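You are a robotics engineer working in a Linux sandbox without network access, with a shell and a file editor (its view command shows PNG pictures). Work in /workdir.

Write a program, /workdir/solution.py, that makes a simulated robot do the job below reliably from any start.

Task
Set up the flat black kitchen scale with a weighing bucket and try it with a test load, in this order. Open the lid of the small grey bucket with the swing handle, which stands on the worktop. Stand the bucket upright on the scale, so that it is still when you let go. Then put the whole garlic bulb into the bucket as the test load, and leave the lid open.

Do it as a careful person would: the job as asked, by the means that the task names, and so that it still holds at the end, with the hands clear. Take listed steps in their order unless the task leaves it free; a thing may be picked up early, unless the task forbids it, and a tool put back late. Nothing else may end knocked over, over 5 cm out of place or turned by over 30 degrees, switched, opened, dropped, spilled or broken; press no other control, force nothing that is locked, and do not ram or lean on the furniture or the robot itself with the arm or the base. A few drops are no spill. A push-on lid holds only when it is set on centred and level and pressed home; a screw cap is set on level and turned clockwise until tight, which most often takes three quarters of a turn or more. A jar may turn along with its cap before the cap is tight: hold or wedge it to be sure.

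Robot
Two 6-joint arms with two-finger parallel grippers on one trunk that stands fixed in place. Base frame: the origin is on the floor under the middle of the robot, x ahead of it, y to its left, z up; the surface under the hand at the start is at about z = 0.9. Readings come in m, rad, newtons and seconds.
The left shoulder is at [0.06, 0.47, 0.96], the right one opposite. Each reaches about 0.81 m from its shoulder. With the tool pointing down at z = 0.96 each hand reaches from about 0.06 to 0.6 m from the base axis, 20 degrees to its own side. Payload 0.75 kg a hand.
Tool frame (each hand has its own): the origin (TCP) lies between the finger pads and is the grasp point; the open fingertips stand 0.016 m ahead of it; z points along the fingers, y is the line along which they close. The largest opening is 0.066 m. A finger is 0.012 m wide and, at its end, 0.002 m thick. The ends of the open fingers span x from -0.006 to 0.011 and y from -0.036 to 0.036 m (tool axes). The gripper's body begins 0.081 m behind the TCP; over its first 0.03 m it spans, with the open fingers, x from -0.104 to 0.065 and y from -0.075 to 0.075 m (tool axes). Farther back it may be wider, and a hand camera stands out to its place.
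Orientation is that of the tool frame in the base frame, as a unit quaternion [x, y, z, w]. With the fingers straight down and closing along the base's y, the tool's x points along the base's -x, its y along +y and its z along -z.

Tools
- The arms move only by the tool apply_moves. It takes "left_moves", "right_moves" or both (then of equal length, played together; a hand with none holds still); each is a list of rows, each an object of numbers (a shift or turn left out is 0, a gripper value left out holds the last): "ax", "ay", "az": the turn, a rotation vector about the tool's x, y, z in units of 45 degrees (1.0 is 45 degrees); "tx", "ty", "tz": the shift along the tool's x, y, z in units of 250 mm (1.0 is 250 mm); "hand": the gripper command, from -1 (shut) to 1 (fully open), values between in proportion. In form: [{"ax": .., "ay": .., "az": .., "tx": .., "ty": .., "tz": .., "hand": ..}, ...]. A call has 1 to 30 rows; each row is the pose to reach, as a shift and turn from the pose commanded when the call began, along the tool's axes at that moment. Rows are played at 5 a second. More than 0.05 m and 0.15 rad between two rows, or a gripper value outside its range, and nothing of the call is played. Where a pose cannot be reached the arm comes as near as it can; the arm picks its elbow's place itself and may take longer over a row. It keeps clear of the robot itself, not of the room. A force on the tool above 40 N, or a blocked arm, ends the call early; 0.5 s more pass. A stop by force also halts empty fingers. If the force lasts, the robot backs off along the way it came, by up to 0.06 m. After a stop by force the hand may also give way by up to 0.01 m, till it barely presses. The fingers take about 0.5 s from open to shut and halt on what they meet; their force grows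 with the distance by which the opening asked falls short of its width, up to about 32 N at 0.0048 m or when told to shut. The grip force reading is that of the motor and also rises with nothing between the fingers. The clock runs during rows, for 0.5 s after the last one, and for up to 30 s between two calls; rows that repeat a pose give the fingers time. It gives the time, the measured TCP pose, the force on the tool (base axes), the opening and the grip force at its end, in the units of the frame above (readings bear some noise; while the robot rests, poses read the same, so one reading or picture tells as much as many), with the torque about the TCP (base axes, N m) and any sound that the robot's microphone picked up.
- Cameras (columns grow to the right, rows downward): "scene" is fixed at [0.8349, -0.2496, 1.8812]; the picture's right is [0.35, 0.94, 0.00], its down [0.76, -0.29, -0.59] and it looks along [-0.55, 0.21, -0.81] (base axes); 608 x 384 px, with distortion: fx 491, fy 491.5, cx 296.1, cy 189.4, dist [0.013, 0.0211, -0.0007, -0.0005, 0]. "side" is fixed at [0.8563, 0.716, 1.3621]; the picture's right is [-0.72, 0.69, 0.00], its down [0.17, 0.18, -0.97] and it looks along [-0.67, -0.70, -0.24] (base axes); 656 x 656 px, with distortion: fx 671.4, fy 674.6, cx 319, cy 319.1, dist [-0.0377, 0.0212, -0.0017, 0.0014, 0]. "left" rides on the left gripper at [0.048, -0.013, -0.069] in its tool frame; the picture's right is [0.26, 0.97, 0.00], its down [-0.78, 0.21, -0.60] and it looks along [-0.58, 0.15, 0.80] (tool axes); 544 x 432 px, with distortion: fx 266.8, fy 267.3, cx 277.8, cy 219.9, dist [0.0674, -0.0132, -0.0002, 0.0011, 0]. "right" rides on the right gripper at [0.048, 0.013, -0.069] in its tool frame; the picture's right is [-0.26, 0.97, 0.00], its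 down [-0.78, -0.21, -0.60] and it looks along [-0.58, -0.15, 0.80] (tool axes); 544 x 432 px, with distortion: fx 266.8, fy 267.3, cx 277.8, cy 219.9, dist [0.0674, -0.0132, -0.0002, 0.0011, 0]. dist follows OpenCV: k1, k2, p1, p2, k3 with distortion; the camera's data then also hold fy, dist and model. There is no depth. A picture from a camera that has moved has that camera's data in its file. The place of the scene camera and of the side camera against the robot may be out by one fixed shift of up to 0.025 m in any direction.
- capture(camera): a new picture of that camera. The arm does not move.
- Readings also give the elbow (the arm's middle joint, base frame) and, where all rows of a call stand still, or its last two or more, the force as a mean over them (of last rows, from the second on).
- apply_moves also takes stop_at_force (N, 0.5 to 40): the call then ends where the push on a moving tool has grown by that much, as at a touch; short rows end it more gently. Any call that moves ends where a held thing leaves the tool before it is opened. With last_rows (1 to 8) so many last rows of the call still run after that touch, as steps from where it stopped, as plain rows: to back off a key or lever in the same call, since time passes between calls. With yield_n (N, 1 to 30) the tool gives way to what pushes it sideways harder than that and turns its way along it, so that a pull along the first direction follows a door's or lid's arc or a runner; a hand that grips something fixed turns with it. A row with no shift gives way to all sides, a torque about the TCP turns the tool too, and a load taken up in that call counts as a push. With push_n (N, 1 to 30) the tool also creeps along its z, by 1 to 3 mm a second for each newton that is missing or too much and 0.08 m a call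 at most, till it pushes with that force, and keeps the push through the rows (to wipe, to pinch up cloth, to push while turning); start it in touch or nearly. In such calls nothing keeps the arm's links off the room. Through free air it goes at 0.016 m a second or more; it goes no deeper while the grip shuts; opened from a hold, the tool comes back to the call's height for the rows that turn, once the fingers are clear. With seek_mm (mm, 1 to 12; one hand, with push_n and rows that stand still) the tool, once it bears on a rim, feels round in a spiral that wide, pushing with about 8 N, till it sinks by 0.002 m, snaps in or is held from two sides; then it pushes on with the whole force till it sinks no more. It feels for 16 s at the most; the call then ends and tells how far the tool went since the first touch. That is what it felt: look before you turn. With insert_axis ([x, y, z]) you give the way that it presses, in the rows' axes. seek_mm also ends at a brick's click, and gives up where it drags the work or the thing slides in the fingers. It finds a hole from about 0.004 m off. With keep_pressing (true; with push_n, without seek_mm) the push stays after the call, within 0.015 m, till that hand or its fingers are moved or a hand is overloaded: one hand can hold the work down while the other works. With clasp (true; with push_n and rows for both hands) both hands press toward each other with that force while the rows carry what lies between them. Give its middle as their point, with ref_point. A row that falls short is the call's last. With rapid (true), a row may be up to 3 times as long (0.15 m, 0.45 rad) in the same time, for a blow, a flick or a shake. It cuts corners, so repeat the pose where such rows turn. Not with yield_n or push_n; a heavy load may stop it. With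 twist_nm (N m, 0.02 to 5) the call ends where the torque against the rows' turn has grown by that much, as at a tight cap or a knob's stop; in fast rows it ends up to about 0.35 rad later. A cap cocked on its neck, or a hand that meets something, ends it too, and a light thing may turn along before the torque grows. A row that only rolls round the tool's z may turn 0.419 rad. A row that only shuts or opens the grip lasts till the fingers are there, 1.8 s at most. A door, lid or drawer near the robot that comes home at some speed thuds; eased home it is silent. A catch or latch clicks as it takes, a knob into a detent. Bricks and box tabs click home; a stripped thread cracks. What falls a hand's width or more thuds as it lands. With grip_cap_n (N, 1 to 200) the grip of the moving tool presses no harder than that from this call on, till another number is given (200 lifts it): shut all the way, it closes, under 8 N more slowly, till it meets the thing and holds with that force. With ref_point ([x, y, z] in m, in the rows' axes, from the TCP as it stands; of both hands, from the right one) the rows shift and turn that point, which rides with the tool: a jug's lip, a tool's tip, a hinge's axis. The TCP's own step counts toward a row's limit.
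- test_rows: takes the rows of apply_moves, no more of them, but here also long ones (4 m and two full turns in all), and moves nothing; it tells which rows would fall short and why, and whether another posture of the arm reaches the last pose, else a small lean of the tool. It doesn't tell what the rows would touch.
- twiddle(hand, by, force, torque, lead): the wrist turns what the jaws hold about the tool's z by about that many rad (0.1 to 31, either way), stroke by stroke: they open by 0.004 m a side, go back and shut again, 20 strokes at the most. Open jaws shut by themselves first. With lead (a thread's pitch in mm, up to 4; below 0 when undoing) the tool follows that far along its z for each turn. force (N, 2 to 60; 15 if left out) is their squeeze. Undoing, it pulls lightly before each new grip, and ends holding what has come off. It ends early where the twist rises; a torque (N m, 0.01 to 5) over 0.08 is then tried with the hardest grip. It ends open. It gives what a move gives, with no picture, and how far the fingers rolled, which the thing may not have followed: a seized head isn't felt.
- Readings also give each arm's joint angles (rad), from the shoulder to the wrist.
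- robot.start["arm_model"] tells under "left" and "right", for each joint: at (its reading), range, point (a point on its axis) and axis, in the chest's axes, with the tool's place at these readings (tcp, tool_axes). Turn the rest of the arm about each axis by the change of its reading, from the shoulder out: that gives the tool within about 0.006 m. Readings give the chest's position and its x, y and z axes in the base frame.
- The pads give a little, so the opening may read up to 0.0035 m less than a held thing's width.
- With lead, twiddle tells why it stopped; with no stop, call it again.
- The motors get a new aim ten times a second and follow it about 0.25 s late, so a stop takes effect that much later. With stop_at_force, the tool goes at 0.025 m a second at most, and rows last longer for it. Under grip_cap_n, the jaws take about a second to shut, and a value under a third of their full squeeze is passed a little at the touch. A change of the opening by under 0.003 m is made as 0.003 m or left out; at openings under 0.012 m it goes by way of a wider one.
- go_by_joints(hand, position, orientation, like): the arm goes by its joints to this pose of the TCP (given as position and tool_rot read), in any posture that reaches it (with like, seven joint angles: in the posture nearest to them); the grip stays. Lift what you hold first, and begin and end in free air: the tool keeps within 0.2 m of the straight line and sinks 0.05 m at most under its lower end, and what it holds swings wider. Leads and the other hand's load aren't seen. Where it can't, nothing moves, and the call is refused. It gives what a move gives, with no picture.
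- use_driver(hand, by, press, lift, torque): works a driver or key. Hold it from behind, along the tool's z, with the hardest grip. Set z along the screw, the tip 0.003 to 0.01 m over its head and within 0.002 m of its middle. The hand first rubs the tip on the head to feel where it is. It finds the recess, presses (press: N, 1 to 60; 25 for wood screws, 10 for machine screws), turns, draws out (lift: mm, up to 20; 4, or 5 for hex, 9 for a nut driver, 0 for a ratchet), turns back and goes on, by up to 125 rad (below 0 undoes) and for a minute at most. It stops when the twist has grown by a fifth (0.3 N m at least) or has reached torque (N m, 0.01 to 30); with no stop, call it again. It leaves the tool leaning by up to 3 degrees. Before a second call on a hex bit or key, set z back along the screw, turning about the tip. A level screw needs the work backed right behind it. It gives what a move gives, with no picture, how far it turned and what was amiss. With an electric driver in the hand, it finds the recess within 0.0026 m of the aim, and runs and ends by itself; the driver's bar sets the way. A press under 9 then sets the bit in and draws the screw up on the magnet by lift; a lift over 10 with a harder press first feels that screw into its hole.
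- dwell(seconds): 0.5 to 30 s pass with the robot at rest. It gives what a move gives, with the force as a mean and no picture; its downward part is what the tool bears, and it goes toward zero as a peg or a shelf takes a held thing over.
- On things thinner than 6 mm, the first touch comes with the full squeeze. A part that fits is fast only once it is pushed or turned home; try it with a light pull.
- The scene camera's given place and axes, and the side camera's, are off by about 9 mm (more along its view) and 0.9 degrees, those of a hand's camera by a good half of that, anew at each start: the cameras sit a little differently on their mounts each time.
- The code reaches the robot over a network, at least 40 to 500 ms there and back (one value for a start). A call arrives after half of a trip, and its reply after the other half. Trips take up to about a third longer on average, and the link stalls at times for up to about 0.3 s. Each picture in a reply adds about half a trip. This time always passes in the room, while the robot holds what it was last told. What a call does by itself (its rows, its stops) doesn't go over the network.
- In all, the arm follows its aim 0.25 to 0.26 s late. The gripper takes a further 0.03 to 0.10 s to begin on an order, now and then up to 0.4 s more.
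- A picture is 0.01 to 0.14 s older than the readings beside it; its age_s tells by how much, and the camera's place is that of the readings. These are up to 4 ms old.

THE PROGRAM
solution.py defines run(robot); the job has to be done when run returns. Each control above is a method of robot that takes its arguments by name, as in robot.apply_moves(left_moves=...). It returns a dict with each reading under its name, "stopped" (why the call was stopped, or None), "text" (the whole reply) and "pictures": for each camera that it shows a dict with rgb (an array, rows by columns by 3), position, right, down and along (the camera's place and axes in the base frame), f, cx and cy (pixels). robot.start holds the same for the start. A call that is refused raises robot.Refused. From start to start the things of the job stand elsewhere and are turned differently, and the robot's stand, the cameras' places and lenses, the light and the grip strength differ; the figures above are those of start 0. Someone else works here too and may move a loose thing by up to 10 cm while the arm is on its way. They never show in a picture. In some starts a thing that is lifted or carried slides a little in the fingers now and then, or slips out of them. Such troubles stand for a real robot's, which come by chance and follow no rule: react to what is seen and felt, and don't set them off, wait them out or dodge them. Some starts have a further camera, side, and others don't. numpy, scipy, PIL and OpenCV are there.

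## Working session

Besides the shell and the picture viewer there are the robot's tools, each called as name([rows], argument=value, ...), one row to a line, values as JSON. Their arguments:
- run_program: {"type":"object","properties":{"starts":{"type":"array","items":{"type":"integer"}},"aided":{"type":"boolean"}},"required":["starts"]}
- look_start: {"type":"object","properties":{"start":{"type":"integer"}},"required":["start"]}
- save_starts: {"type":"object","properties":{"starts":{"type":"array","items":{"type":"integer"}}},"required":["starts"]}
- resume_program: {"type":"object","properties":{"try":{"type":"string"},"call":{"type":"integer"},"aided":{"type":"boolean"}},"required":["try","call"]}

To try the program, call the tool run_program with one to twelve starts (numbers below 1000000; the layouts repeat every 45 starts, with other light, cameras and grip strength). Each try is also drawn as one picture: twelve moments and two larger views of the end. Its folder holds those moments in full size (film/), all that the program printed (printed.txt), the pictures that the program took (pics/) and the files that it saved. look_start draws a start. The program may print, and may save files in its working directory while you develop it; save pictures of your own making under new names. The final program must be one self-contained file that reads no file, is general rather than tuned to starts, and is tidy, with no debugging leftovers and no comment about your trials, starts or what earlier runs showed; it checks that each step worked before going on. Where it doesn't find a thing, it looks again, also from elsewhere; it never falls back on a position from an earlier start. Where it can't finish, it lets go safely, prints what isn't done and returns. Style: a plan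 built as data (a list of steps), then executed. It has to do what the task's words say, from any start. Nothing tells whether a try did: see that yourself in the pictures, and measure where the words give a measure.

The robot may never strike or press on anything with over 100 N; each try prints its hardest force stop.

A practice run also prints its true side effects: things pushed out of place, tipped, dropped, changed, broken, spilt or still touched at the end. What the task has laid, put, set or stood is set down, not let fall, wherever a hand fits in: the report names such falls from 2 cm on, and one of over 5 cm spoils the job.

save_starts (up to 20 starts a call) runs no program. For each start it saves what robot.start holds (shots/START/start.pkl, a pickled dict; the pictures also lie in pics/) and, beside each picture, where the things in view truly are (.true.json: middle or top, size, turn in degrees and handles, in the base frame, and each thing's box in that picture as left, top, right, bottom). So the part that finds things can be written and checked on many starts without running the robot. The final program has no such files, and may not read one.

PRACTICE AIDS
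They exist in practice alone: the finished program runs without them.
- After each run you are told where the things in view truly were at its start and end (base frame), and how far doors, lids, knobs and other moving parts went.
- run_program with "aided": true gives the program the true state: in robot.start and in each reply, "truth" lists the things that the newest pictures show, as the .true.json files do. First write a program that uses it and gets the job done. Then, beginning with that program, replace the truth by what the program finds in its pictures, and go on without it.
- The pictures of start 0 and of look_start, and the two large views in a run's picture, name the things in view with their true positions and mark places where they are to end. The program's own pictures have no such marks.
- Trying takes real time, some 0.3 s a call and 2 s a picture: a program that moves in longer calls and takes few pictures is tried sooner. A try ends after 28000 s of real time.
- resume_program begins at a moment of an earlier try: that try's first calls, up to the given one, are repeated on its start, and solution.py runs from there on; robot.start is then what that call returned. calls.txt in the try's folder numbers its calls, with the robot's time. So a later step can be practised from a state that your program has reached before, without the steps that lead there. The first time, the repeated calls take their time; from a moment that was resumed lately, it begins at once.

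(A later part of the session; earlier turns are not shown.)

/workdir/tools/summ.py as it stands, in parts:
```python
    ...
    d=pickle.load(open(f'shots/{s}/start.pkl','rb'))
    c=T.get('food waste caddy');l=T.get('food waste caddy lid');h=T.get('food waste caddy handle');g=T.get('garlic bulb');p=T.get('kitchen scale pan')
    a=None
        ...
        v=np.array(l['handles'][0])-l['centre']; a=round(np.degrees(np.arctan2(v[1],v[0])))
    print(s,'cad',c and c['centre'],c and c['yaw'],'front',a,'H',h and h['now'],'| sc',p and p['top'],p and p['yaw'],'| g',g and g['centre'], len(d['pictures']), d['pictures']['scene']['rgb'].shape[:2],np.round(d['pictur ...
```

View /workdir/view/scenes1.png

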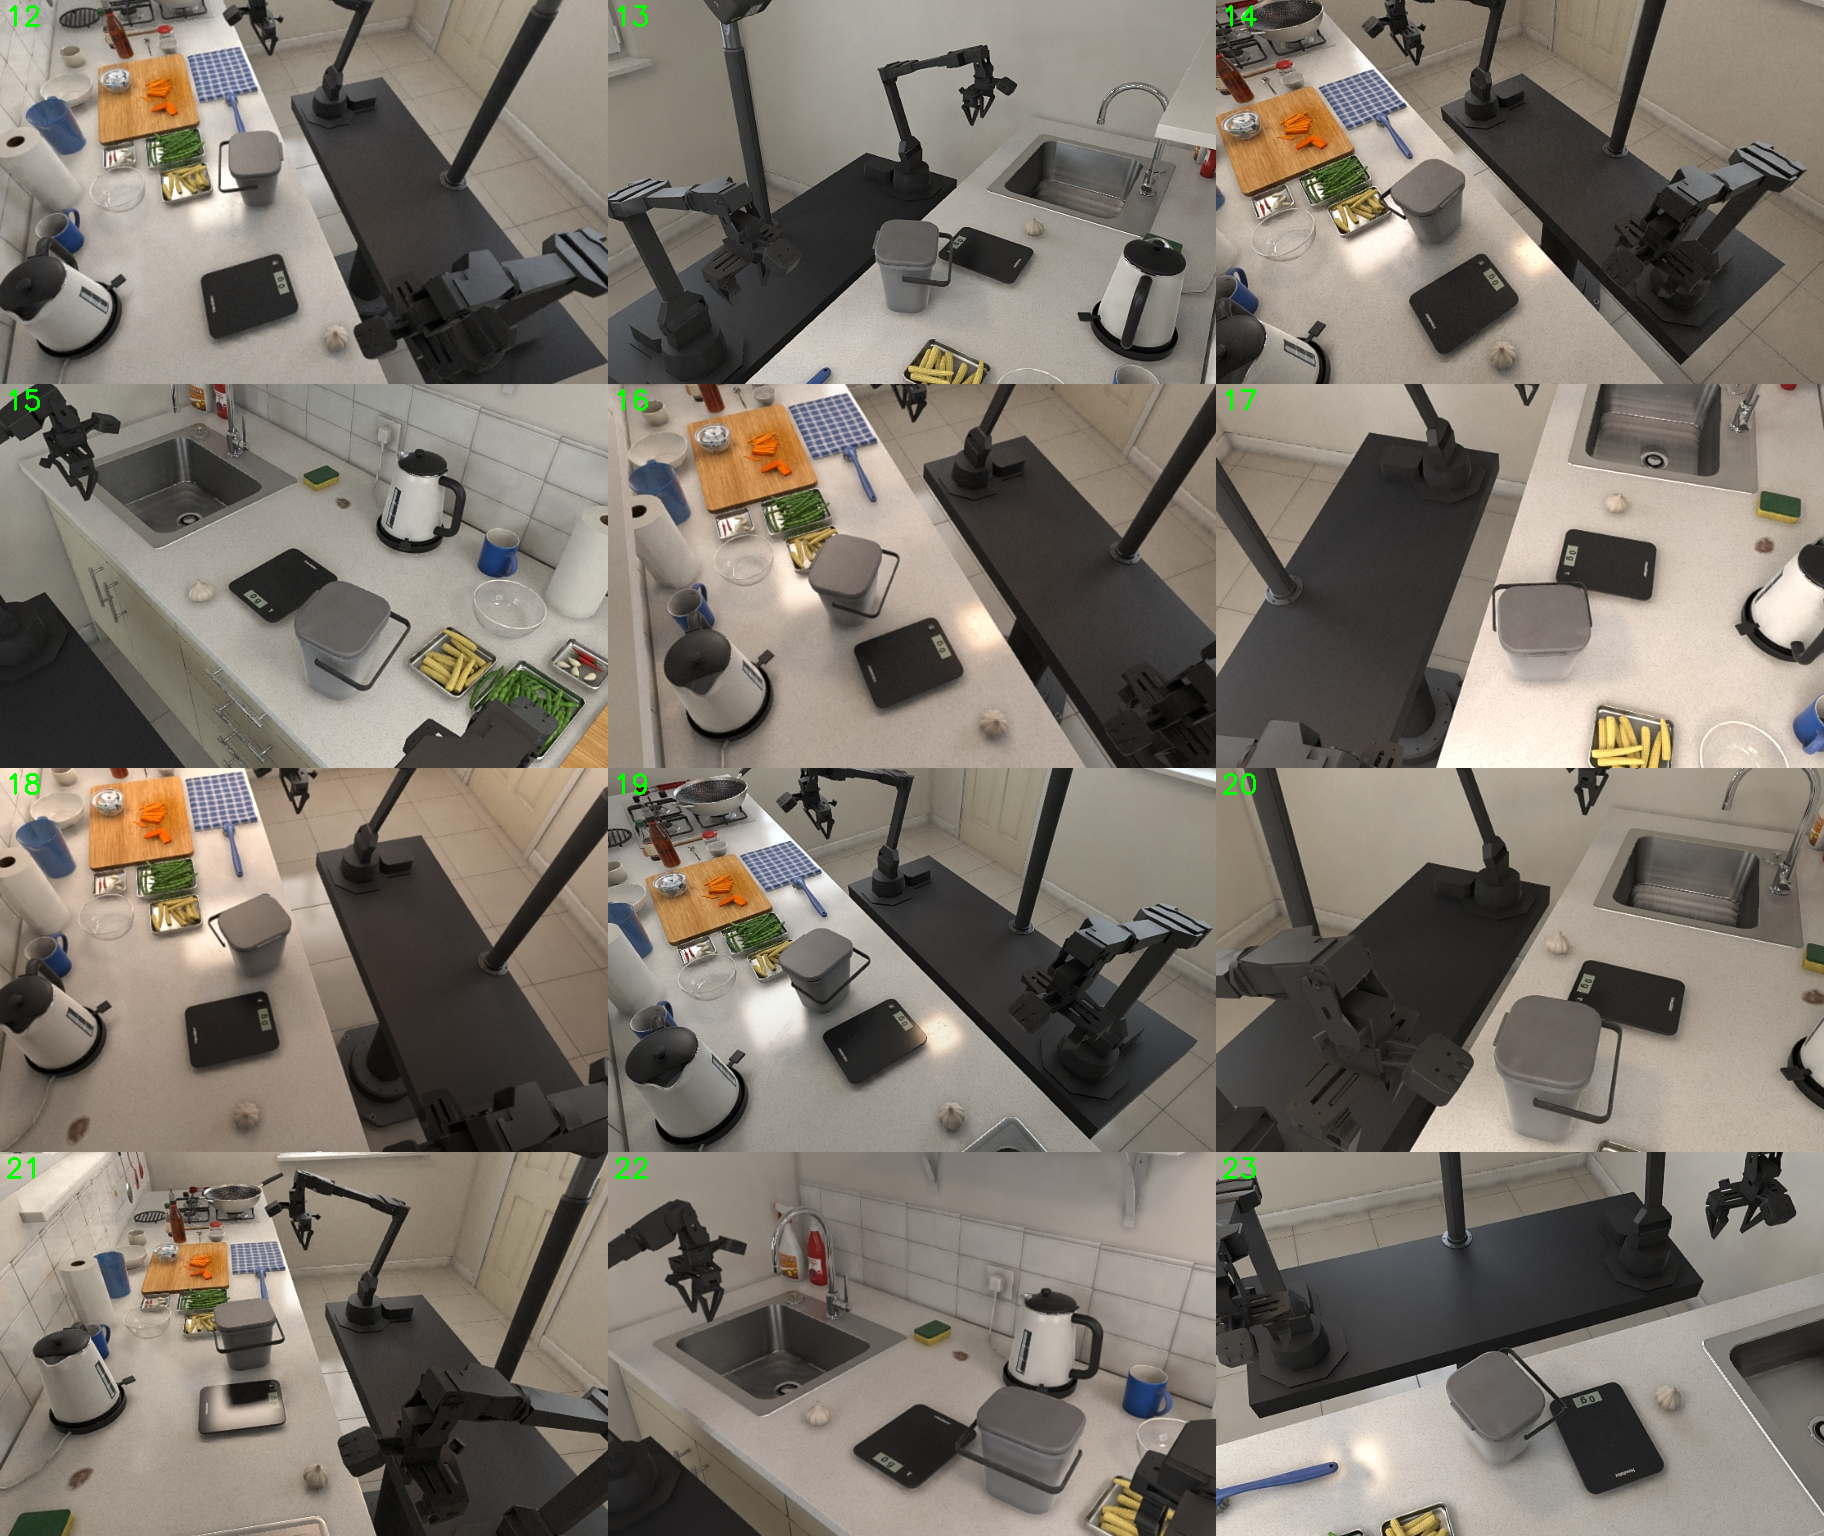

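View /workdir/view/scenes2.png

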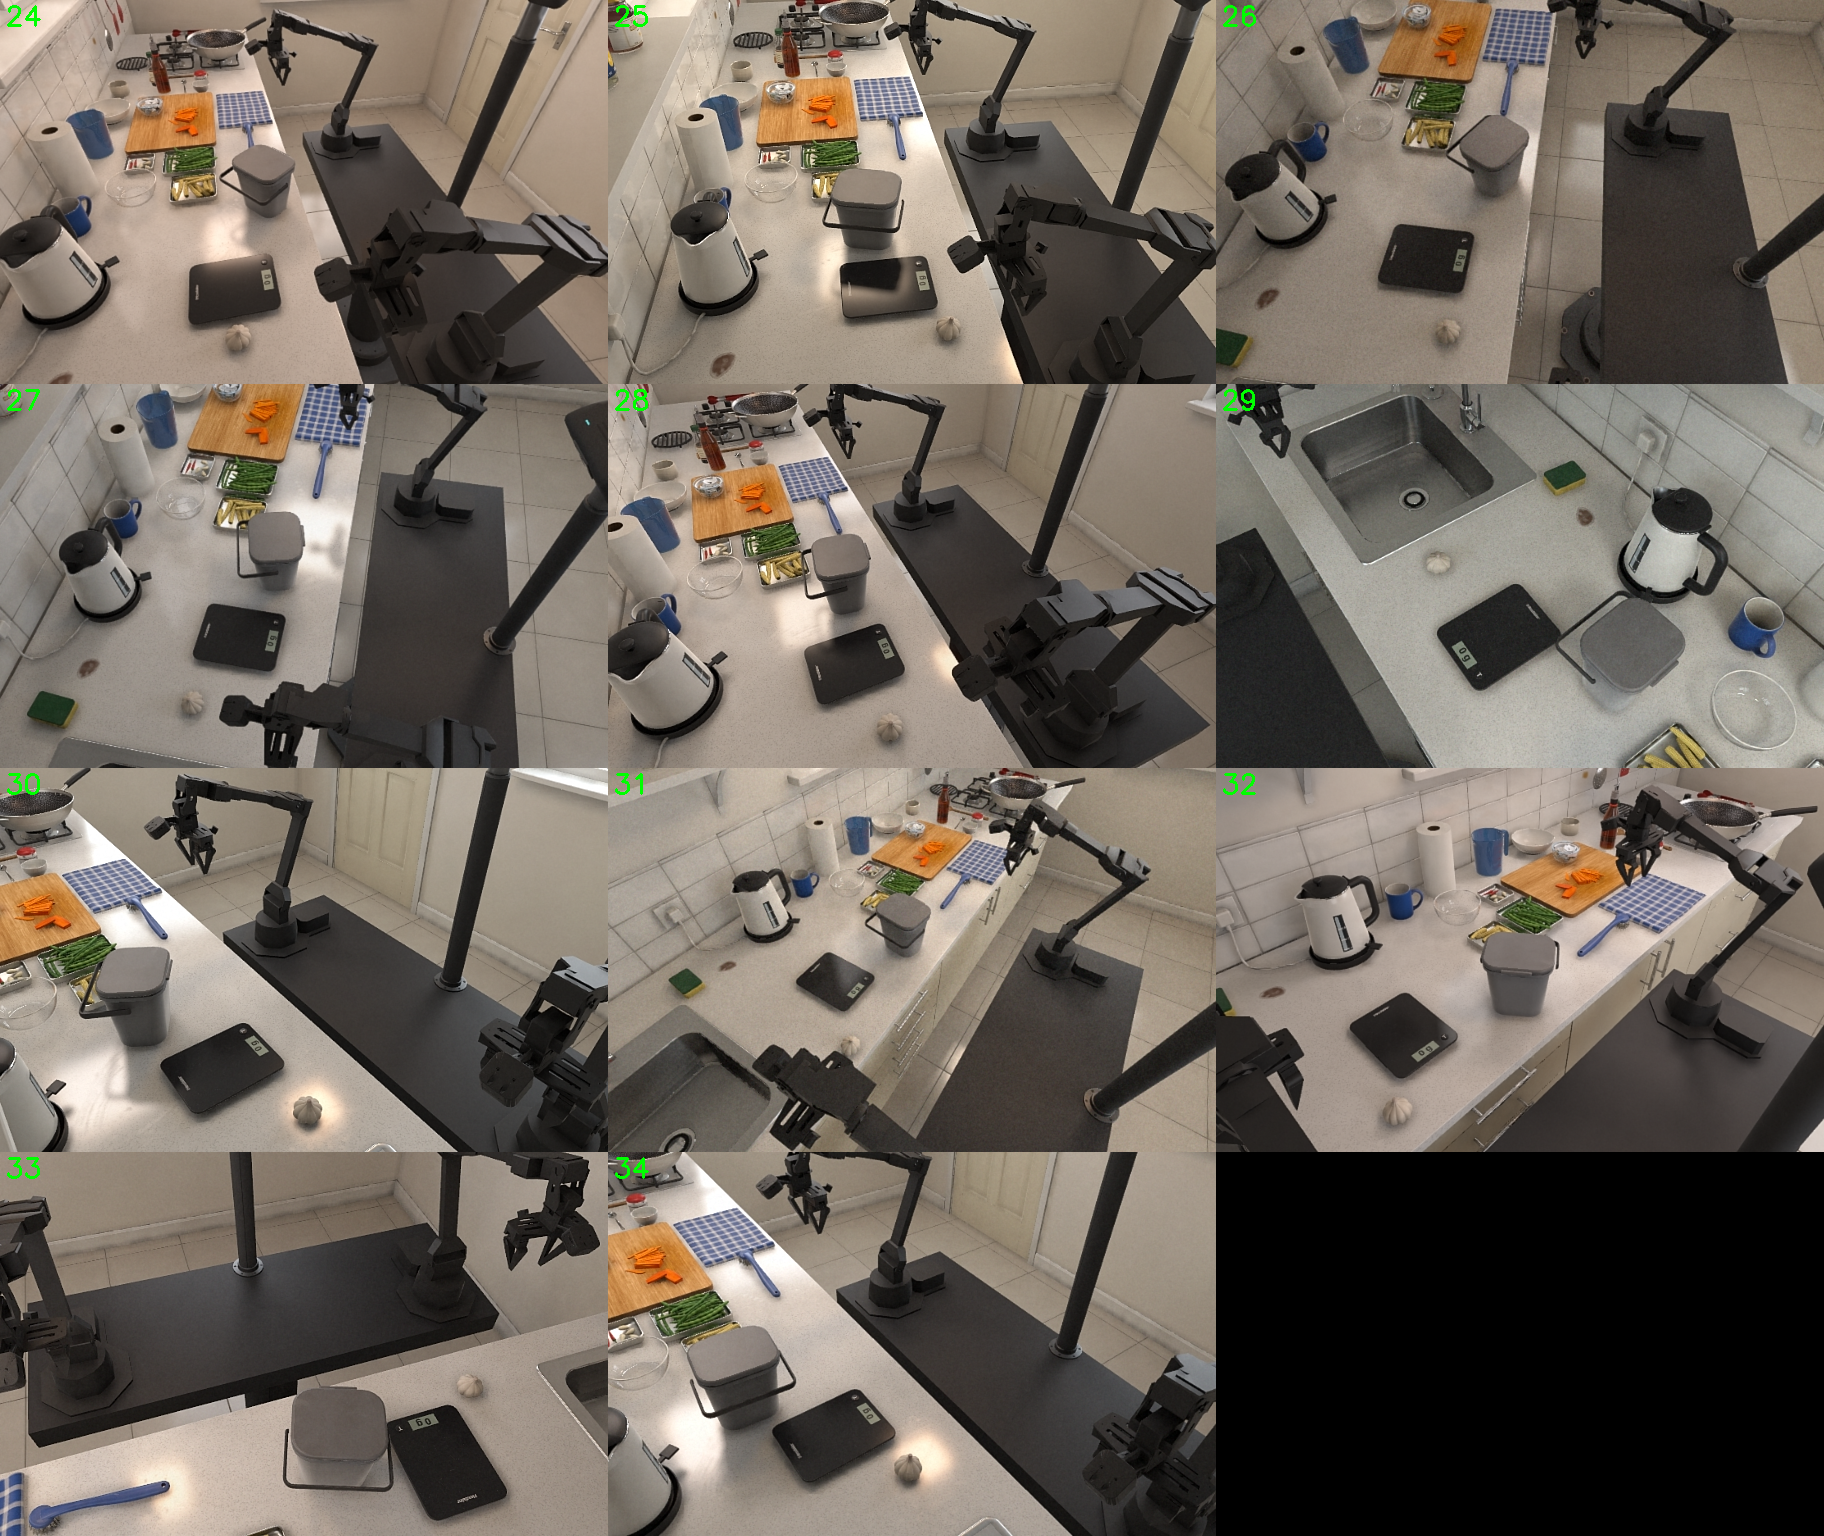

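```bash
cd /workdir; cat > tools/crop.py <<'E'
import cv2,numpy as np,pickle,json
ims=[]
for s in range(35):
    d=pickle.load(open(f'/workdir/shots/{s}/start.pkl','rb'))
    T={t['name']:t for t in json.load(open(f'shots/{s}/pics/000_side.true.json'))['things']}
    p=d['pictures']['side']
    print(s,np.round(p['position'],2),p['rgb'].shape,p['f'])
    c=T.get('food waste caddy')
    if not c or 'box' not in c: continue
    b=c['box']; cx=(b[0]+b[2])//2; cy=(b[1]+b[3])//2; r=int(max(b[2]-b[0],b[3]-b[1])*0.8)
    im=cv2.copyMakeBorder(p['rgb'][:,:,::-1],400,400,400,400,0)
    im=cv2.resize(im[cy+400-r:cy+400+r,cx+400-r:cx+400+r],(300,300),interpolation=cv2.INTER_CUBIC)
    cv2.putText(im,str(s),(5,25),0,0.9,(0,255,0),2)
    ims.append(im)
while len(ims)%6: ims.append(np.zeros_like(ims[0]))
cv2.imwrite('view/sides.png',np.vstack([np.hstack(ims[i:i+6]) for i in range(0,len(ims),6)]))
E
python tools/crop.py
```

```text
0 [0.86 0.72 1.36] (656, 656, 3) 671.4
1 [0.98 0.8  1.38] (656, 656, 3) 624.3
2 [0.69 0.83 1.46] (656, 656, 3) 697.5
3 [0.83 0.74 1.43] (656, 656, 3) 621.0
4 [0.74 0.83 1.44] (656, 656, 3) 650.1
5 [ 0.59 -0.85  1.53] (656, 656, 3) 747.4
6 [ 0.75 -0.81  1.34] (656, 656, 3) 681.3
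7 [ 0.67 -0.87  1.41] (656, 656, 3) 773.6
8 [0.62 0.81 1.39] (656, 656, 3) 697.5
9 [0.59 0.86 1.34] (656, 656, 3) 695.2
10 [ 1.   -0.55  1.46] (656, 656, 3) 596.3
11 [ 0.78 -0.74  1.51] (656, 656, 3) 695.4
12 [ 0.74 -0.74  1.49] (656, 656, 3) 655.4
13 [0.87 1.03 1.6 ] (656, 656, 3) 853.9
14 [0.41 0.89 1.32] (656, 656, 3) 658.5
15 [0.57 0.89 1.35] (656, 656, 3) 757.1
16 [ 0.54 -0.85  1.53] (656, 656, 3) 754.3
17 [0.84 0.75 1.46] (656, 656, 3) 624.9
18 [-0.32  0.92  1.54] (656, 656, 3) 853.9
19 [-0.36  0.88  1.58] (656, 656, 3) 853.9
20 [0.59 0.82 1.38] (656, 656, 3) 763.6
21 [ 0.7  -0.82  1.44] (656, 656, 3) 770.8
22 [0.54 0.85 1.44] (656, 656, 3) 716.6
23 [0.8  0.77 1.44] (656, 656, 3) 686.7
24 [ 0.89 -0.7   1.34] (656, 656, 3) 575.7
25 [-0.34  0.87  1.64] (656, 656, 3) 853.9
26 [ 0.86 -0.74  1.52] (656, 656, 3) 615.2
27 [0.55 0.81 1.47] (656, 656, 3) 590.9
28 [ 0.56 -0.81  1.47] (656, 656, 3) 853.9
29 [ 0.59 -0.9   1.34] (656, 656, 3) 655.7
30 [ 0.35 -1.21  1.5 ] (656, 656, 3) 853.9
31 [ 1.07 -0.66  1.52] (656, 656, 3) 632.5
32 [ 0.69 -0.76  1.45] (656, 656, 3) 711.3
33 [0.85 0.76 1.3 ] (656, 656, 3) 660.6
34 [-0.26 -0.46  1.43] (656, 656, 3) 590.6
```

View /workdir/view/sides.png

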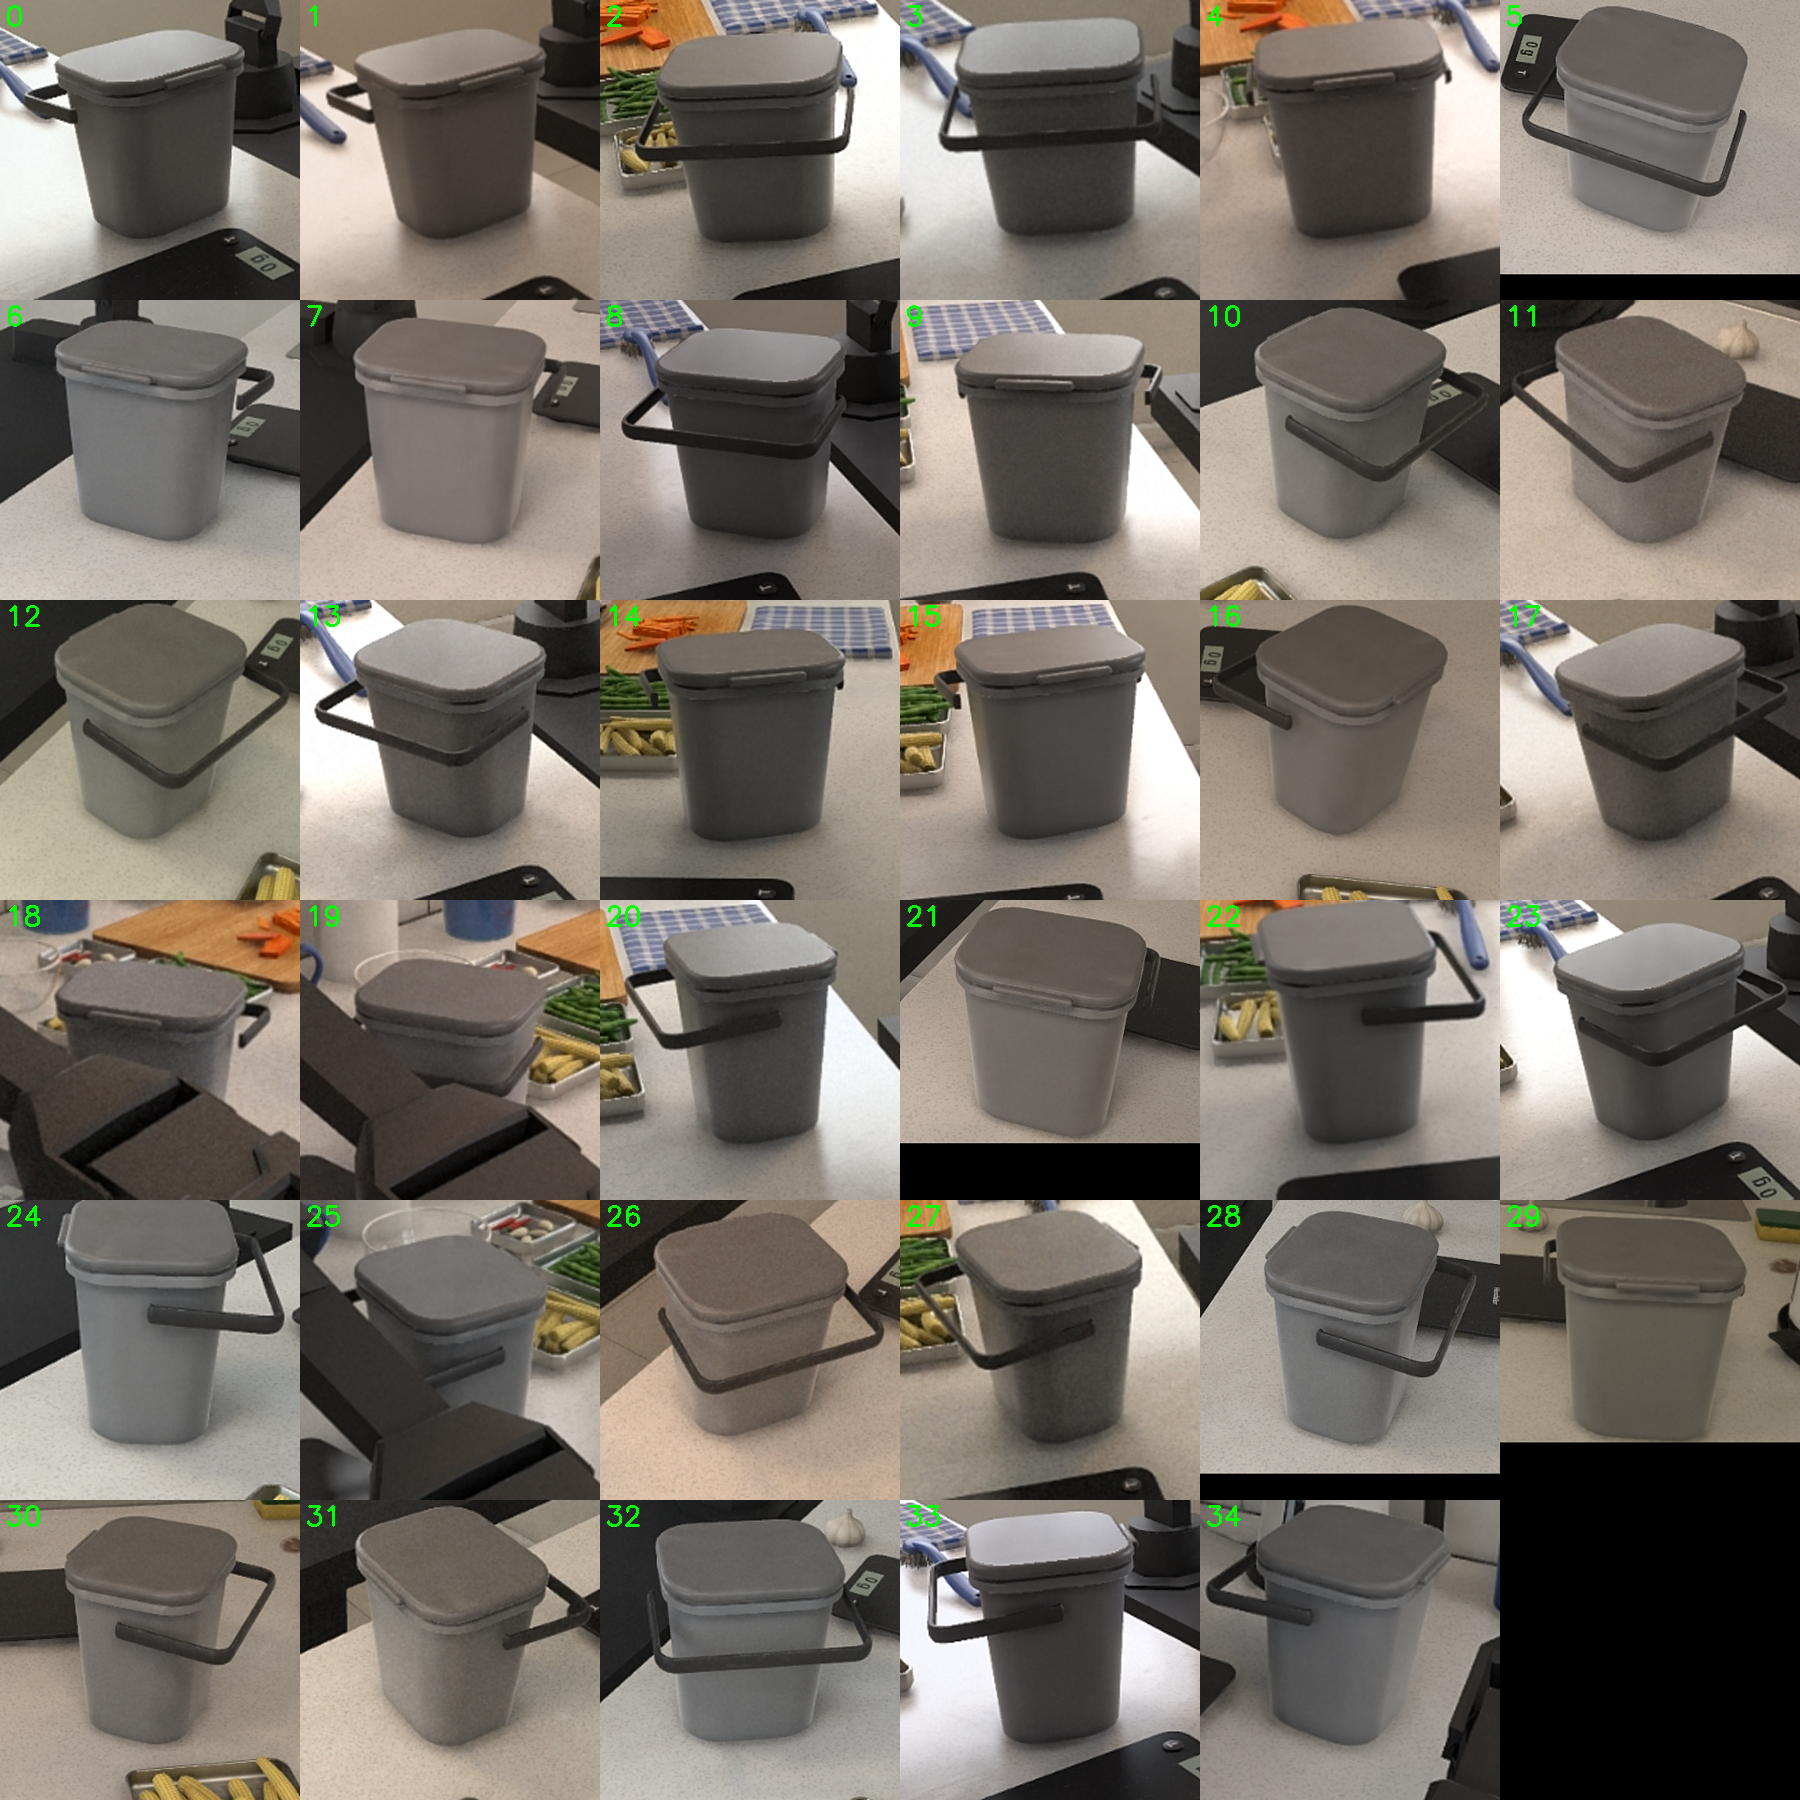

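```bash
cd /workdir; mkdir -p exp; cat > exp/base.py <<'E'
import numpy as np, cv2, pickle, time
from scipy.spatial.transform import Rotation as Rot
np.set_printoptions(precision=4,suppress=True,linewidth=160)
L1,L2,L3,OFF=0.30585,0.3,0.1997,0.1960
LO=np.array([-3.054,-1.815,0.035,-3.054,-1.8326,-3.054]);HI=np.array([3.054,1.2217,3.1067,3.054,2.199,3.054])
def unit(v):
    v=np.asarray(v,float);return v/np.linalg.norm(v)
def rz(a): return Rot.from_rotvec([0,0,a]).as_matrix()
def ry(a): return Rot.from_rotvec([0,a,0]).as_matrix()
def rx(a): return Rot.from_rotvec([a,0,0]).as_matrix()
def SH(h): return np.array([0.06,0.47 if h=='left' else -0.47,0.96])
def fk(h,q):
    s=-1 if h=='left' else 1
    R=rz(s*q[0]);e=SH(h)+R@ry(q[1]+OFF)@[0,0,L1]
    R=R@ry(q[1]+q[2]);w=e+R@[0,0,L2]
    R=R@rz(s*q[3])@ry(q[4])@rz(s*q[5])
    return w+L3*R[:,2],R
def ik(h,p,R,flip=False):
    s=-1 if h=='left' else 1
    w=p-L3*R[:,2]-SH(h);d=np.linalg.norm(w)
    if d>L1+L2: return None
    q1=np.arctan2(w[1],w[0]);el=np.arccos((d*d-L1*L1-L2*L2)/(2*L1*L2))
    up=np.arctan2(np.hypot(w[0],w[1]),w[2])-np.arctan2(L2*np.sin(el),L1+L2*np.cos(el))
    M=(rz(q1)@ry(up+el)).T@R
    g=-1 if flip else 1
    q5=g*np.arccos(np.clip(M[2,2],-1,1));q4=np.arctan2(g*M[1,2],g*M[0,2]);q6=np.arctan2(g*M[2,1],-g*M[2,0])
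    return np.array([s*q1,up-OFF,el+OFF,s*q4,q5,s*q6])
def tool(az,tilt,roll=0):
    "tool leaning 'tilt' from straight down toward heading az, rolled about its z"
    return rz(az)@ry(np.pi-tilt)@rz(roll)
D=np.radians
class Bot:
    def __init__(s,robot):
        s.r=robot;s.last=robot.start;s.n=0;s.log=[]
    def pose(s,h):
        return np.array(s.last[h+'_position']),Rot.from_quat(s.last[h+'_tool_rot']).as_matrix()
    def q(s,h): return np.delete(np.array(s.last[h+'_joint angles']),2)
    def note(s,r,tag,h=None):
        s.last=r;s.n+=1
        if h: print(s.n,tag,'t=%.1f'%r['clock'],h,np.array(r[h+'_position']),'F',r[h+'_wrist_force'],'T',r[h+'_ft_torque'],'w',r[h+'_width'],'g',r[h+'_grasp_force'],'STOP '+str(r['stopped']) if r['stopped'] else '',list(r.get('pictures',{})),r.get('sound',''))
        return r
    def truth(s,name):
        for t in s.last.get('truth',[]):
            if t['name']==name: return t
    def path(s,h,poses,hand=None,tag='path',step=0.04,astep=0.12,hold=0,**kw):
        p0,R0=s.pose(h);pts=[];a,A=p0,R0
        for p,R in poses:
            rv=Rot.from_matrix(A.T@R).as_rotvec()
            n=int(max(1,np.ceil(np.linalg.norm(p-a)/step),np.ceil(np.linalg.norm(rv)/astep)))
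            pts+=[(a+(p-a)*k/n,A@Rot.from_rotvec(rv*k/n).as_matrix()) for k in range(1,n+1)];a,A=p,R
        pts+=[pts[-1]]*hold
        while pts:
            part,pts=pts[:30],pts[30:];rows=[]
            for p,R in part:
                t=R0.T@(p-p0)/0.25;v=Rot.from_matrix(R0.T@R).as_rotvec()/(np.pi/4)
                row=dict(zip(('tx','ty','tz','ax','ay','az'),map(float,(*t,*v))))
                if hand is not None: row['hand']=hand
                rows.append(row)
            r=s.note(s.r.apply_moves(**{h+'_moves':rows},**kw),tag,h)
            p0,R0=part[-1]
            if r['stopped']: break
        return r
    def go(s,h,p,R,n=1,**kw):
        for i in range(n): r=s.path(h,[(np.array(p,float),R)],**kw)
        a,A=s.pose(h);print('     err',(a-p)*1000,np.degrees(Rot.from_matrix(A@R.T).as_rotvec()),'q',s.q(h))
        return r
    def grip(s,h,v,n=4,**kw):
        return s.note(s.r.apply_moves(**{h+'_moves':[{'hand':v}]*n},**kw),'grip',h)
    def joints(s,h,p,R,like=None):
        kw={} if like is None else {'like':[float(x) for x in np.insert(like,2,0)]}
        r=s.note(s.r.go_by_joints(hand=h,position=[float(x) for x in p],orientation=[float(x) for x in Rot.from_matrix(R).as_quat()],**kw),'joints',h)
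        a,A=s.pose(h);print('     err',(a-p)*1000,np.degrees(Rot.from_matrix(A@R.T).as_rotvec()),'q',s.q(h))
        return r
    def cap(s,c):
        r=s.r.capture(camera=c);s.n+=1
        s.capt=r
        if 'truth' in r: s.last['truth']=r['truth']
        return r['pictures'][c]
    def state(s,cam='scene'):
        s.cap(cam)
        c=s.truth('food waste caddy');l=s.truth('food waste caddy lid');g=s.truth('garlic bulb');h=s.truth('food waste caddy handle')
        print('   TRUTH caddy',c and (c['centre'],c['yaw'],c['tilt']),'lid',l and l['now'],'handle',h and h['now'],'garlic',g and (g['centre'],g['tilt']))
E
cat > exp/e1.py <<'E'
def run(robot):
    b=Bot(robot);h='right'
    print({k:v for k,v in robot.start.items() if k not in('pictures','arm_model','text','truth')})
    lid=b.truth('food waste caddy lid');c=np.array(lid['centre']);tab=np.array(lid['handles'][0]);piv=np.array(lid['pivot']);ax=np.array(lid['axis'])
    f=unit((tab-c)*[1,1,0]);az=np.arctan2(-f[1],-f[0])
    R=tool(az,D(10));r=b.go(h,tab+f*0.10+[0,0,0.12],R);print(r['text'],r.keys())
    b.cap(h);print(b.capt['text'],b.capt.keys())
    R=tool(az,D(45));b.go(h,tab+f*0.08+[0,0,0.06],R,n=2);b.cap(h)
    R=tool(az,D(80));b.go(h,tab+f*0.05+[0,0,-0.012],R,n=2);b.cap(h)
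    b.grip(h,-1);b.cap(h);b.cap('side')
    b.go(h,tab+f*0.012+[0,0,-0.016],R,n=2);b.cap(h);b.state('side')
    for k in range(5):
        b.go(h,tab+f*0.012+[0,0,-0.016+0.012*(k+1)],R);b.state('side')
E
cat exp/base.py exp/e1.py > solution.py
python - <<'E'
exec(open('/workdir/exp/base.py').read())
d=pickle.load(open('/workdir/shots/0/start.pkl','rb'))
for h in('left','right'):
    q=np.delete(d[h+'_joint angles'],2);print(fk(h,q),d[h+'_position'],ik(h,*fk(h,q)))
E
```

```text
(array([0.3002, 0.4699, 1.1572]), array([[-0.9999, -0.0006, -0.0114],
       [-0.0006,  1.    ,  0.0019],
       [ 0.0114,  0.0019, -0.9999]])) [0.3003, 0.4697, 1.1576] [ 0.002 -0.335  1.587 -0.002  1.901  0.002]
(array([ 0.301 , -0.4701,  1.1584]), array([[-1.    ,  0.0044, -0.0054],
       [ 0.0044,  1.    ,  0.0019],
       [ 0.0054,  0.0019, -1.    ]])) [0.3008, -0.47, 1.1584] [-0.002 -0.335  1.583  0.002  1.899  0.003]
```

run_program(starts=[6], aided=true)

```text
start 6: the program ran to its end; ended at 17 s after 25 calls; force stops 0; side effects: caddy lid is still touched; picture: runs/003_start6/film.png
truly, at the start (base frame, m): food waste caddy lid middle [0.385, -0.059, 1.065], turned to -0.0 degrees (shut 0.0, open 108.0); food waste caddy middle [0.385, -0.058, 0.979], turned 1.0 degrees; kitchen scale pan top [0.512, 0.155, 0.918], turned -90.0 degrees; garlic bulb middle [0.525, 0.395, 0.926], turned 40.0 degrees; dish brush middle [0.378, -0.5, 0.92], turned -90.0 degrees; green bean middle [0.536, -0.407, 0.908], turned 88.0 degrees; green bean middle [0.561, -0.423, 0.924], turned -152.0 degrees; green bean middle [0.556, -0.382, 0.929], turned 22.0 degrees; green bean middle [0.547, -0.413, 0.908], turned -92.0 degrees; green bean middle [0.573, -0.451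, 0.92], turned 18.0 degrees; green bean middle [0.573, -0.443, 0.921], turned 16.0 degrees; green bean middle [0.579, -0.399, 0.933], turned 24.0 degrees; green bean middle [0.58, -0.432, 0.93], turned -139.0 degrees; green bean middle [0.565, -0.407, 0.915], turned 126.0 degrees; green bean middle [0.581, -0.433, 0.922], turned 12.0 degrees; green bean middle [0.56, -0.404, 0.908], turned 97.0 degrees
truly, at the end (base frame, m): food waste caddy lid middle [0.384, -0.051, 1.072], turned to -0.0 degrees (shut 0.0, open 108.0); food waste caddy middle [0.384, -0.066, 0.987], turned 3.0 degrees; kitchen scale pan top [0.512, 0.155, 0.918], turned -90.0 degrees; garlic bulb middle [0.525, 0.395, 0.926], turned 40.0 degrees; food waste caddy handle middle [0.381, 0.016, 1.018], turned to -94.0 degrees (shut -94.0, open 94.0); baby corn middle [0.541, -0.261, 0.911], turned -85.0 degrees; baby corn middle [0.554, -0.258, 0.917], turned -84.0 degrees; baby corn middle [0.567, -0.244, 0.91], turned -62.0 degrees; baby corn middle [0.57, -0.278, 0.925], turned 19.0 degrees; baby corn middle [0.594, -0.247, 0.911], turned -64.0 degrees; kitchen scale tare button middle [0.408, 0.1, 0.919], slid to -0.0 (shut 0.0, open 0.002); baby corn middle [0.578, -0.294, 0.922], turned 12.0 degrees; baby corn middle [0.587, -0.26, 0.915], turned 115.0 degrees; short steel tray middle [0.595, -0.255, 0.91], turned -90.0 degrees; baby corn middle [0.619, -0.258, 0.912], turned -88.0 degrees; baby corn middle [0.641, -0.258, 0.911], turned 82.0 degrees
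truly, parts that move: food waste caddy lid turns from 0 (shut) to 108 (open) degrees: -0 at the start, -0 to -0 on the way, -0 at the end; food waste caddy handle turns from -94 (shut) to 94 (open) degrees: -94 at the start, -94 to -94 on the way, -94 at the end; kitchen scale tare button slides from 0 (shut) to 2 (open) mm: -0 at the start, -0 to -0 on the way, -0 at the end
 0.0336] q [ 0.335 -0.038  1.607  0.764  1.346 -1.339]
6 path t=7.9 right [ 0.3842 -0.185   1.0628] F [2.7, 2.3, 5.8] T [-0.34, -0.08, -0.31] w 0.0661 g 0.1  [] 
7 path t=8.7 right [ 0.3881 -0.1832  1.0522] F [1.9, 0.5, 5.9] T [-0.35, -0.09, -0.29] w 0.0661 g 0.1  [] 
     err [1.4334 0.7956 1.2   ] [ 0.5355 -0.1327 -0.3493] q [ 0.267  0.108  2.053  1.574  1.262 -2.142]
9 grip t=10.5 right [ 0.3869 -0.183   1.0509] F [-1.2, -0.1, 5.2] T [-0.21, -0.04, -0.17] w 0.0 g 15.8  [] 
12 path t=11.4 right [ 0.3839 -0.1502  1.0436] F [-13.2, -5.6, 0.8] T [0.09, 0.02, 0.4] w 0.0 g 15.9  [] 
13 path t=12.2 right [ 0.387  -0.144   1.0465] F [-11.4, -6.8, -1.4] T [0.31, 0.04, 0.32] w 0.0 g 15.5  [] 
     err [ 0.84    1.9989 -0.5   ] [-0.2143  0.2768 -0.2131] q [ 0.374  0.148  2.007  1.62   1.169 -2.129]
   TRUTH caddy ([0.385, -0.058, 0.979], 1.0, 0) lid -0.0 handle -94.0 garlic ([0.525, 0.395, 0.926], 0)
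16 path t=13.2 right [ 0.3876 -0.1447  1.0469] F [-3.2, 0.7, -6.9] T [-0.15, -0.06, -0.31] w 0.0 g 15.2  [] 
     err [  1.44     1.2989 -12.1   ] [-0.6768  1.1866 -0.2931] q [ 0.372  0.148  2.     1.607  1.169 -2.103]
   TRUTH caddy ([0.385, -0.058, 0.979], 1.0, 0) lid -0.0 handle -94.0 garlic ([0.525, 0.395, 0.926], 0)
18 path t=14.0 right [ 0.3876 -0.1451  1.0642] F [-1.5, 1.7, -12.3] T [-0.17, -0.09, -0.44] w 0.0 g 15.8  [] 
     err [ 1.44    0.8989 -6.8   ] [-0.507   0.6054  0.2759] q [ 0.37   0.122  1.972  1.581  1.178 -2.054]
   TRUTH caddy ([0.384, -0.06, 0.982], 1.0, 3) lid -0.0 handle -94.0 garlic ([0.525, 0.395, 0.926], 0)
20 path t=14.9 right [ 0.3847 -0.1466  1.0859] F [2.3, 1.4, -8.9] T [0.03, 0.02, 0.15] w 0.0 g 15.3  [] 
     err [-1.46   -0.6011  2.9   ] [ 0.2468 -0.3852  0.0754] q [ 0.37   0.079  1.958  1.574  1.178 -2.014]
   TRUTH caddy ([0.383, -0.066, 0.986], 1.0, 9) lid 0.0 handle -94.0 garlic ([0.525, 0.395, 0.926], 0)
22 path t=15.9 right [ 0.3869 -0.1462  1.0951] F [1.7, 1.7, -9.9] T [0.0, -0.05, -0.07] w 0.0 g 16.2  [] 
     err [ 0.74   -0.2011  0.1   ] [-0.0982 -0.0249  0.2736] q [ 0.368  0.072  1.927  1.55   1.178 -1.965]
   TRUTH caddy ([0.384, -0.064, 0.988], 3.0, 12) lid -0.0 handle -94.0 garlic ([0.525, 0.395, 0.926], 0)
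24 path t=16.8 right [ 0.3857 -0.1469  1.109 ] F [-0.3, 0.0, -9.4] T [0.18, 0.08, 0.16] w 0.0 g 16.0  [] 
     err [-0.46   -0.9011  2.    ] [ 0.138   0.279  -0.2135] q [ 0.367  0.049  1.911  1.539  1.178 -1.918]
   TRUTH caddy ([0.384, -0.066, 0.987], 3.0, 11) lid -0.0 handle -94.0 garlic ([0.525, 0.395, 0.926], 0)
```

```bash
cd /workdir; ls runs/003_start6 runs/003_start6/*/; head -c 3000 runs/003_start6/printed.txt | tail -c 2300; cat runs/003_start6/calls.txt | head -5 | cut -c1-200
```

```text
runs/003_start6:
calls.txt
film
film.png
pics
printed.txt
solution.py

runs/003_start6/film/:
00_0s.png
01_0s.png
02_5s.png
03_5s.png
04_5s.png
05_11s.png
06_11s.png
07_16s.png
08_16s.png
09_16s.png
10_17s.png
11_17s.png

runs/003_start6/pics/:
000_left.json
000_left.png
000_right.json
000_right.png
000_scene.json
000_scene.png
000_side.json
000_side.png
002_right.json
002_right.png
006_right.json
006_right.png
009_right.json
009_right.png
012_right.json
012_right.png
013_side.json
013_side.png
016_right.json
016_right.png
017_side.json
017_side.png
019_side.json
019_side.png
021_side.json
021_side.png
023_side.json
023_side.png
026_side.json
026_side.png
028_side.json
028_side.png
tion': [0.0001, 0.0001, 0.96], 'chest axes': [[1.0, 0.0, 0.0], [0.0, 1.0, 0.0], [0.0, 0.0, 1.0]]}
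1 path t=3.4 right [ 0.3873 -0.2357  1.1819] F [-17.6, -11.5, -18.4] T [0.17, -0.36, -0.11] w 0.0661 g 0.0  [] 
     err [-0.0332 -1.7089 -1.1   ] [-0.7465 -0.3351 -0.7114] q [ 0.555  0.195  0.902  0.145  1.951 -0.96 ]
clock: 3.4
left_position: [0.3007, 0.4701, 1.1583]
left_tool_rot: [-0.001, 1.0, 0.001, -0.003]
left_wrist_force: [-1.3, 0.0, -1.9]
left_ft_torque: [0.04, -0.22, 0.02]
left_width: 0.0661
left_grasp_force: 0.1
left_joint angles: [0.002, -0.337, 0.0, 1.585, -0.002, 1.901, 0.002]
left_elbow: [0.0169, 0.4702, 1.2631]
right_position: [0.3873, -0.2357, 1.1819]
right_tool_rot: [0.705, -0.704, -0.055, -0.059]
right_wrist_force: [-17.6, -11.5, -18.4]
right_ft_torque: [0.17, -0.36, -0.11]
right_width: 0.0661
right_grasp_force: 0.0
right_joint angles: [0.555, 0.195, 0.0, 0.902, 0.145, 1.951, -0.96]
right_elbow: [0.159, -0.409, 1.2429]
right joints allow a turn about the tool's z of: [4.014, -2.094]
chest position: [0.0001, 0.0001, 0.96]
chest axes: [[1.0, 0.0, 0.0], [0.0, 1.0, 0.0], [0.0, 0.0, 1.0]] dict_keys(['stopped', 'text', 'clock', 'left_position', 'left_tool_rot', 'left_wrist_force', 'left_ft_torque', 'left_width', 'left_grasp_force', 'left_joint angles', 'left_elbow', 'right_position', 'right_tool_rot', 'right_wrist_force', 'right_ft_torque', 'right_width', 'right_grasp_force', 'right_joint angles', 'right_elbow', "right joints allow a turn about the tool's z of", 'chest position', 'chest axes', 'truth', 'pictures'])
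taken dict_keys(['stopped', 'text', 'taken', 'truth', 'pictures'])
3 path t=5.3 right [ 0.3905 -0.2107  1.1145] F [17.0, 6.4, 6.9] T [-0.23, 0.29, 0.23] w 0.0661 g 0.0  [] 
4 path t=6.1 right [ 0.3866 -0.2132  1.1226] F [16.1, 5.7, 6.7] T [-0.23, 0.26, 0.3] w 0.0661 g 0.2  [] 
     err [-0.4666  0.7929 -0.4   ] [0.4078 0.0231 0.0336] q [ 0.335 -0.038  1.607  0.764  1.346 -1.339]
6 path t=7.9 right [ 0.3842 -0.185   1.0628] F [2.7, 2.3, 5.8] T [-0.34, -0.08, -0.31] w 0.0661 g 0.1  [] 
7 path t=8.7 right [ 0.3881 -0.1832  1.0522] F [1.9, 0.5, 5.9] T [-0.35, -0.09, -0.29] w 0.0661 g 0.1  [] 
     err [1.4334 0.7956 1.2   ] [ 0.5355 -0.1327 -0.3493] q [ 0.267  0.108  2.053  1.574  1.262 -2.142]
9 grip t=10.5 right [ 0.3869 -0.183   1.0509] F [-1 3.4 s apply_moves
2 3.4 s capture
3 5.3 s apply_moves
4 6.1 s apply_moves
5 6.1 s capture
```

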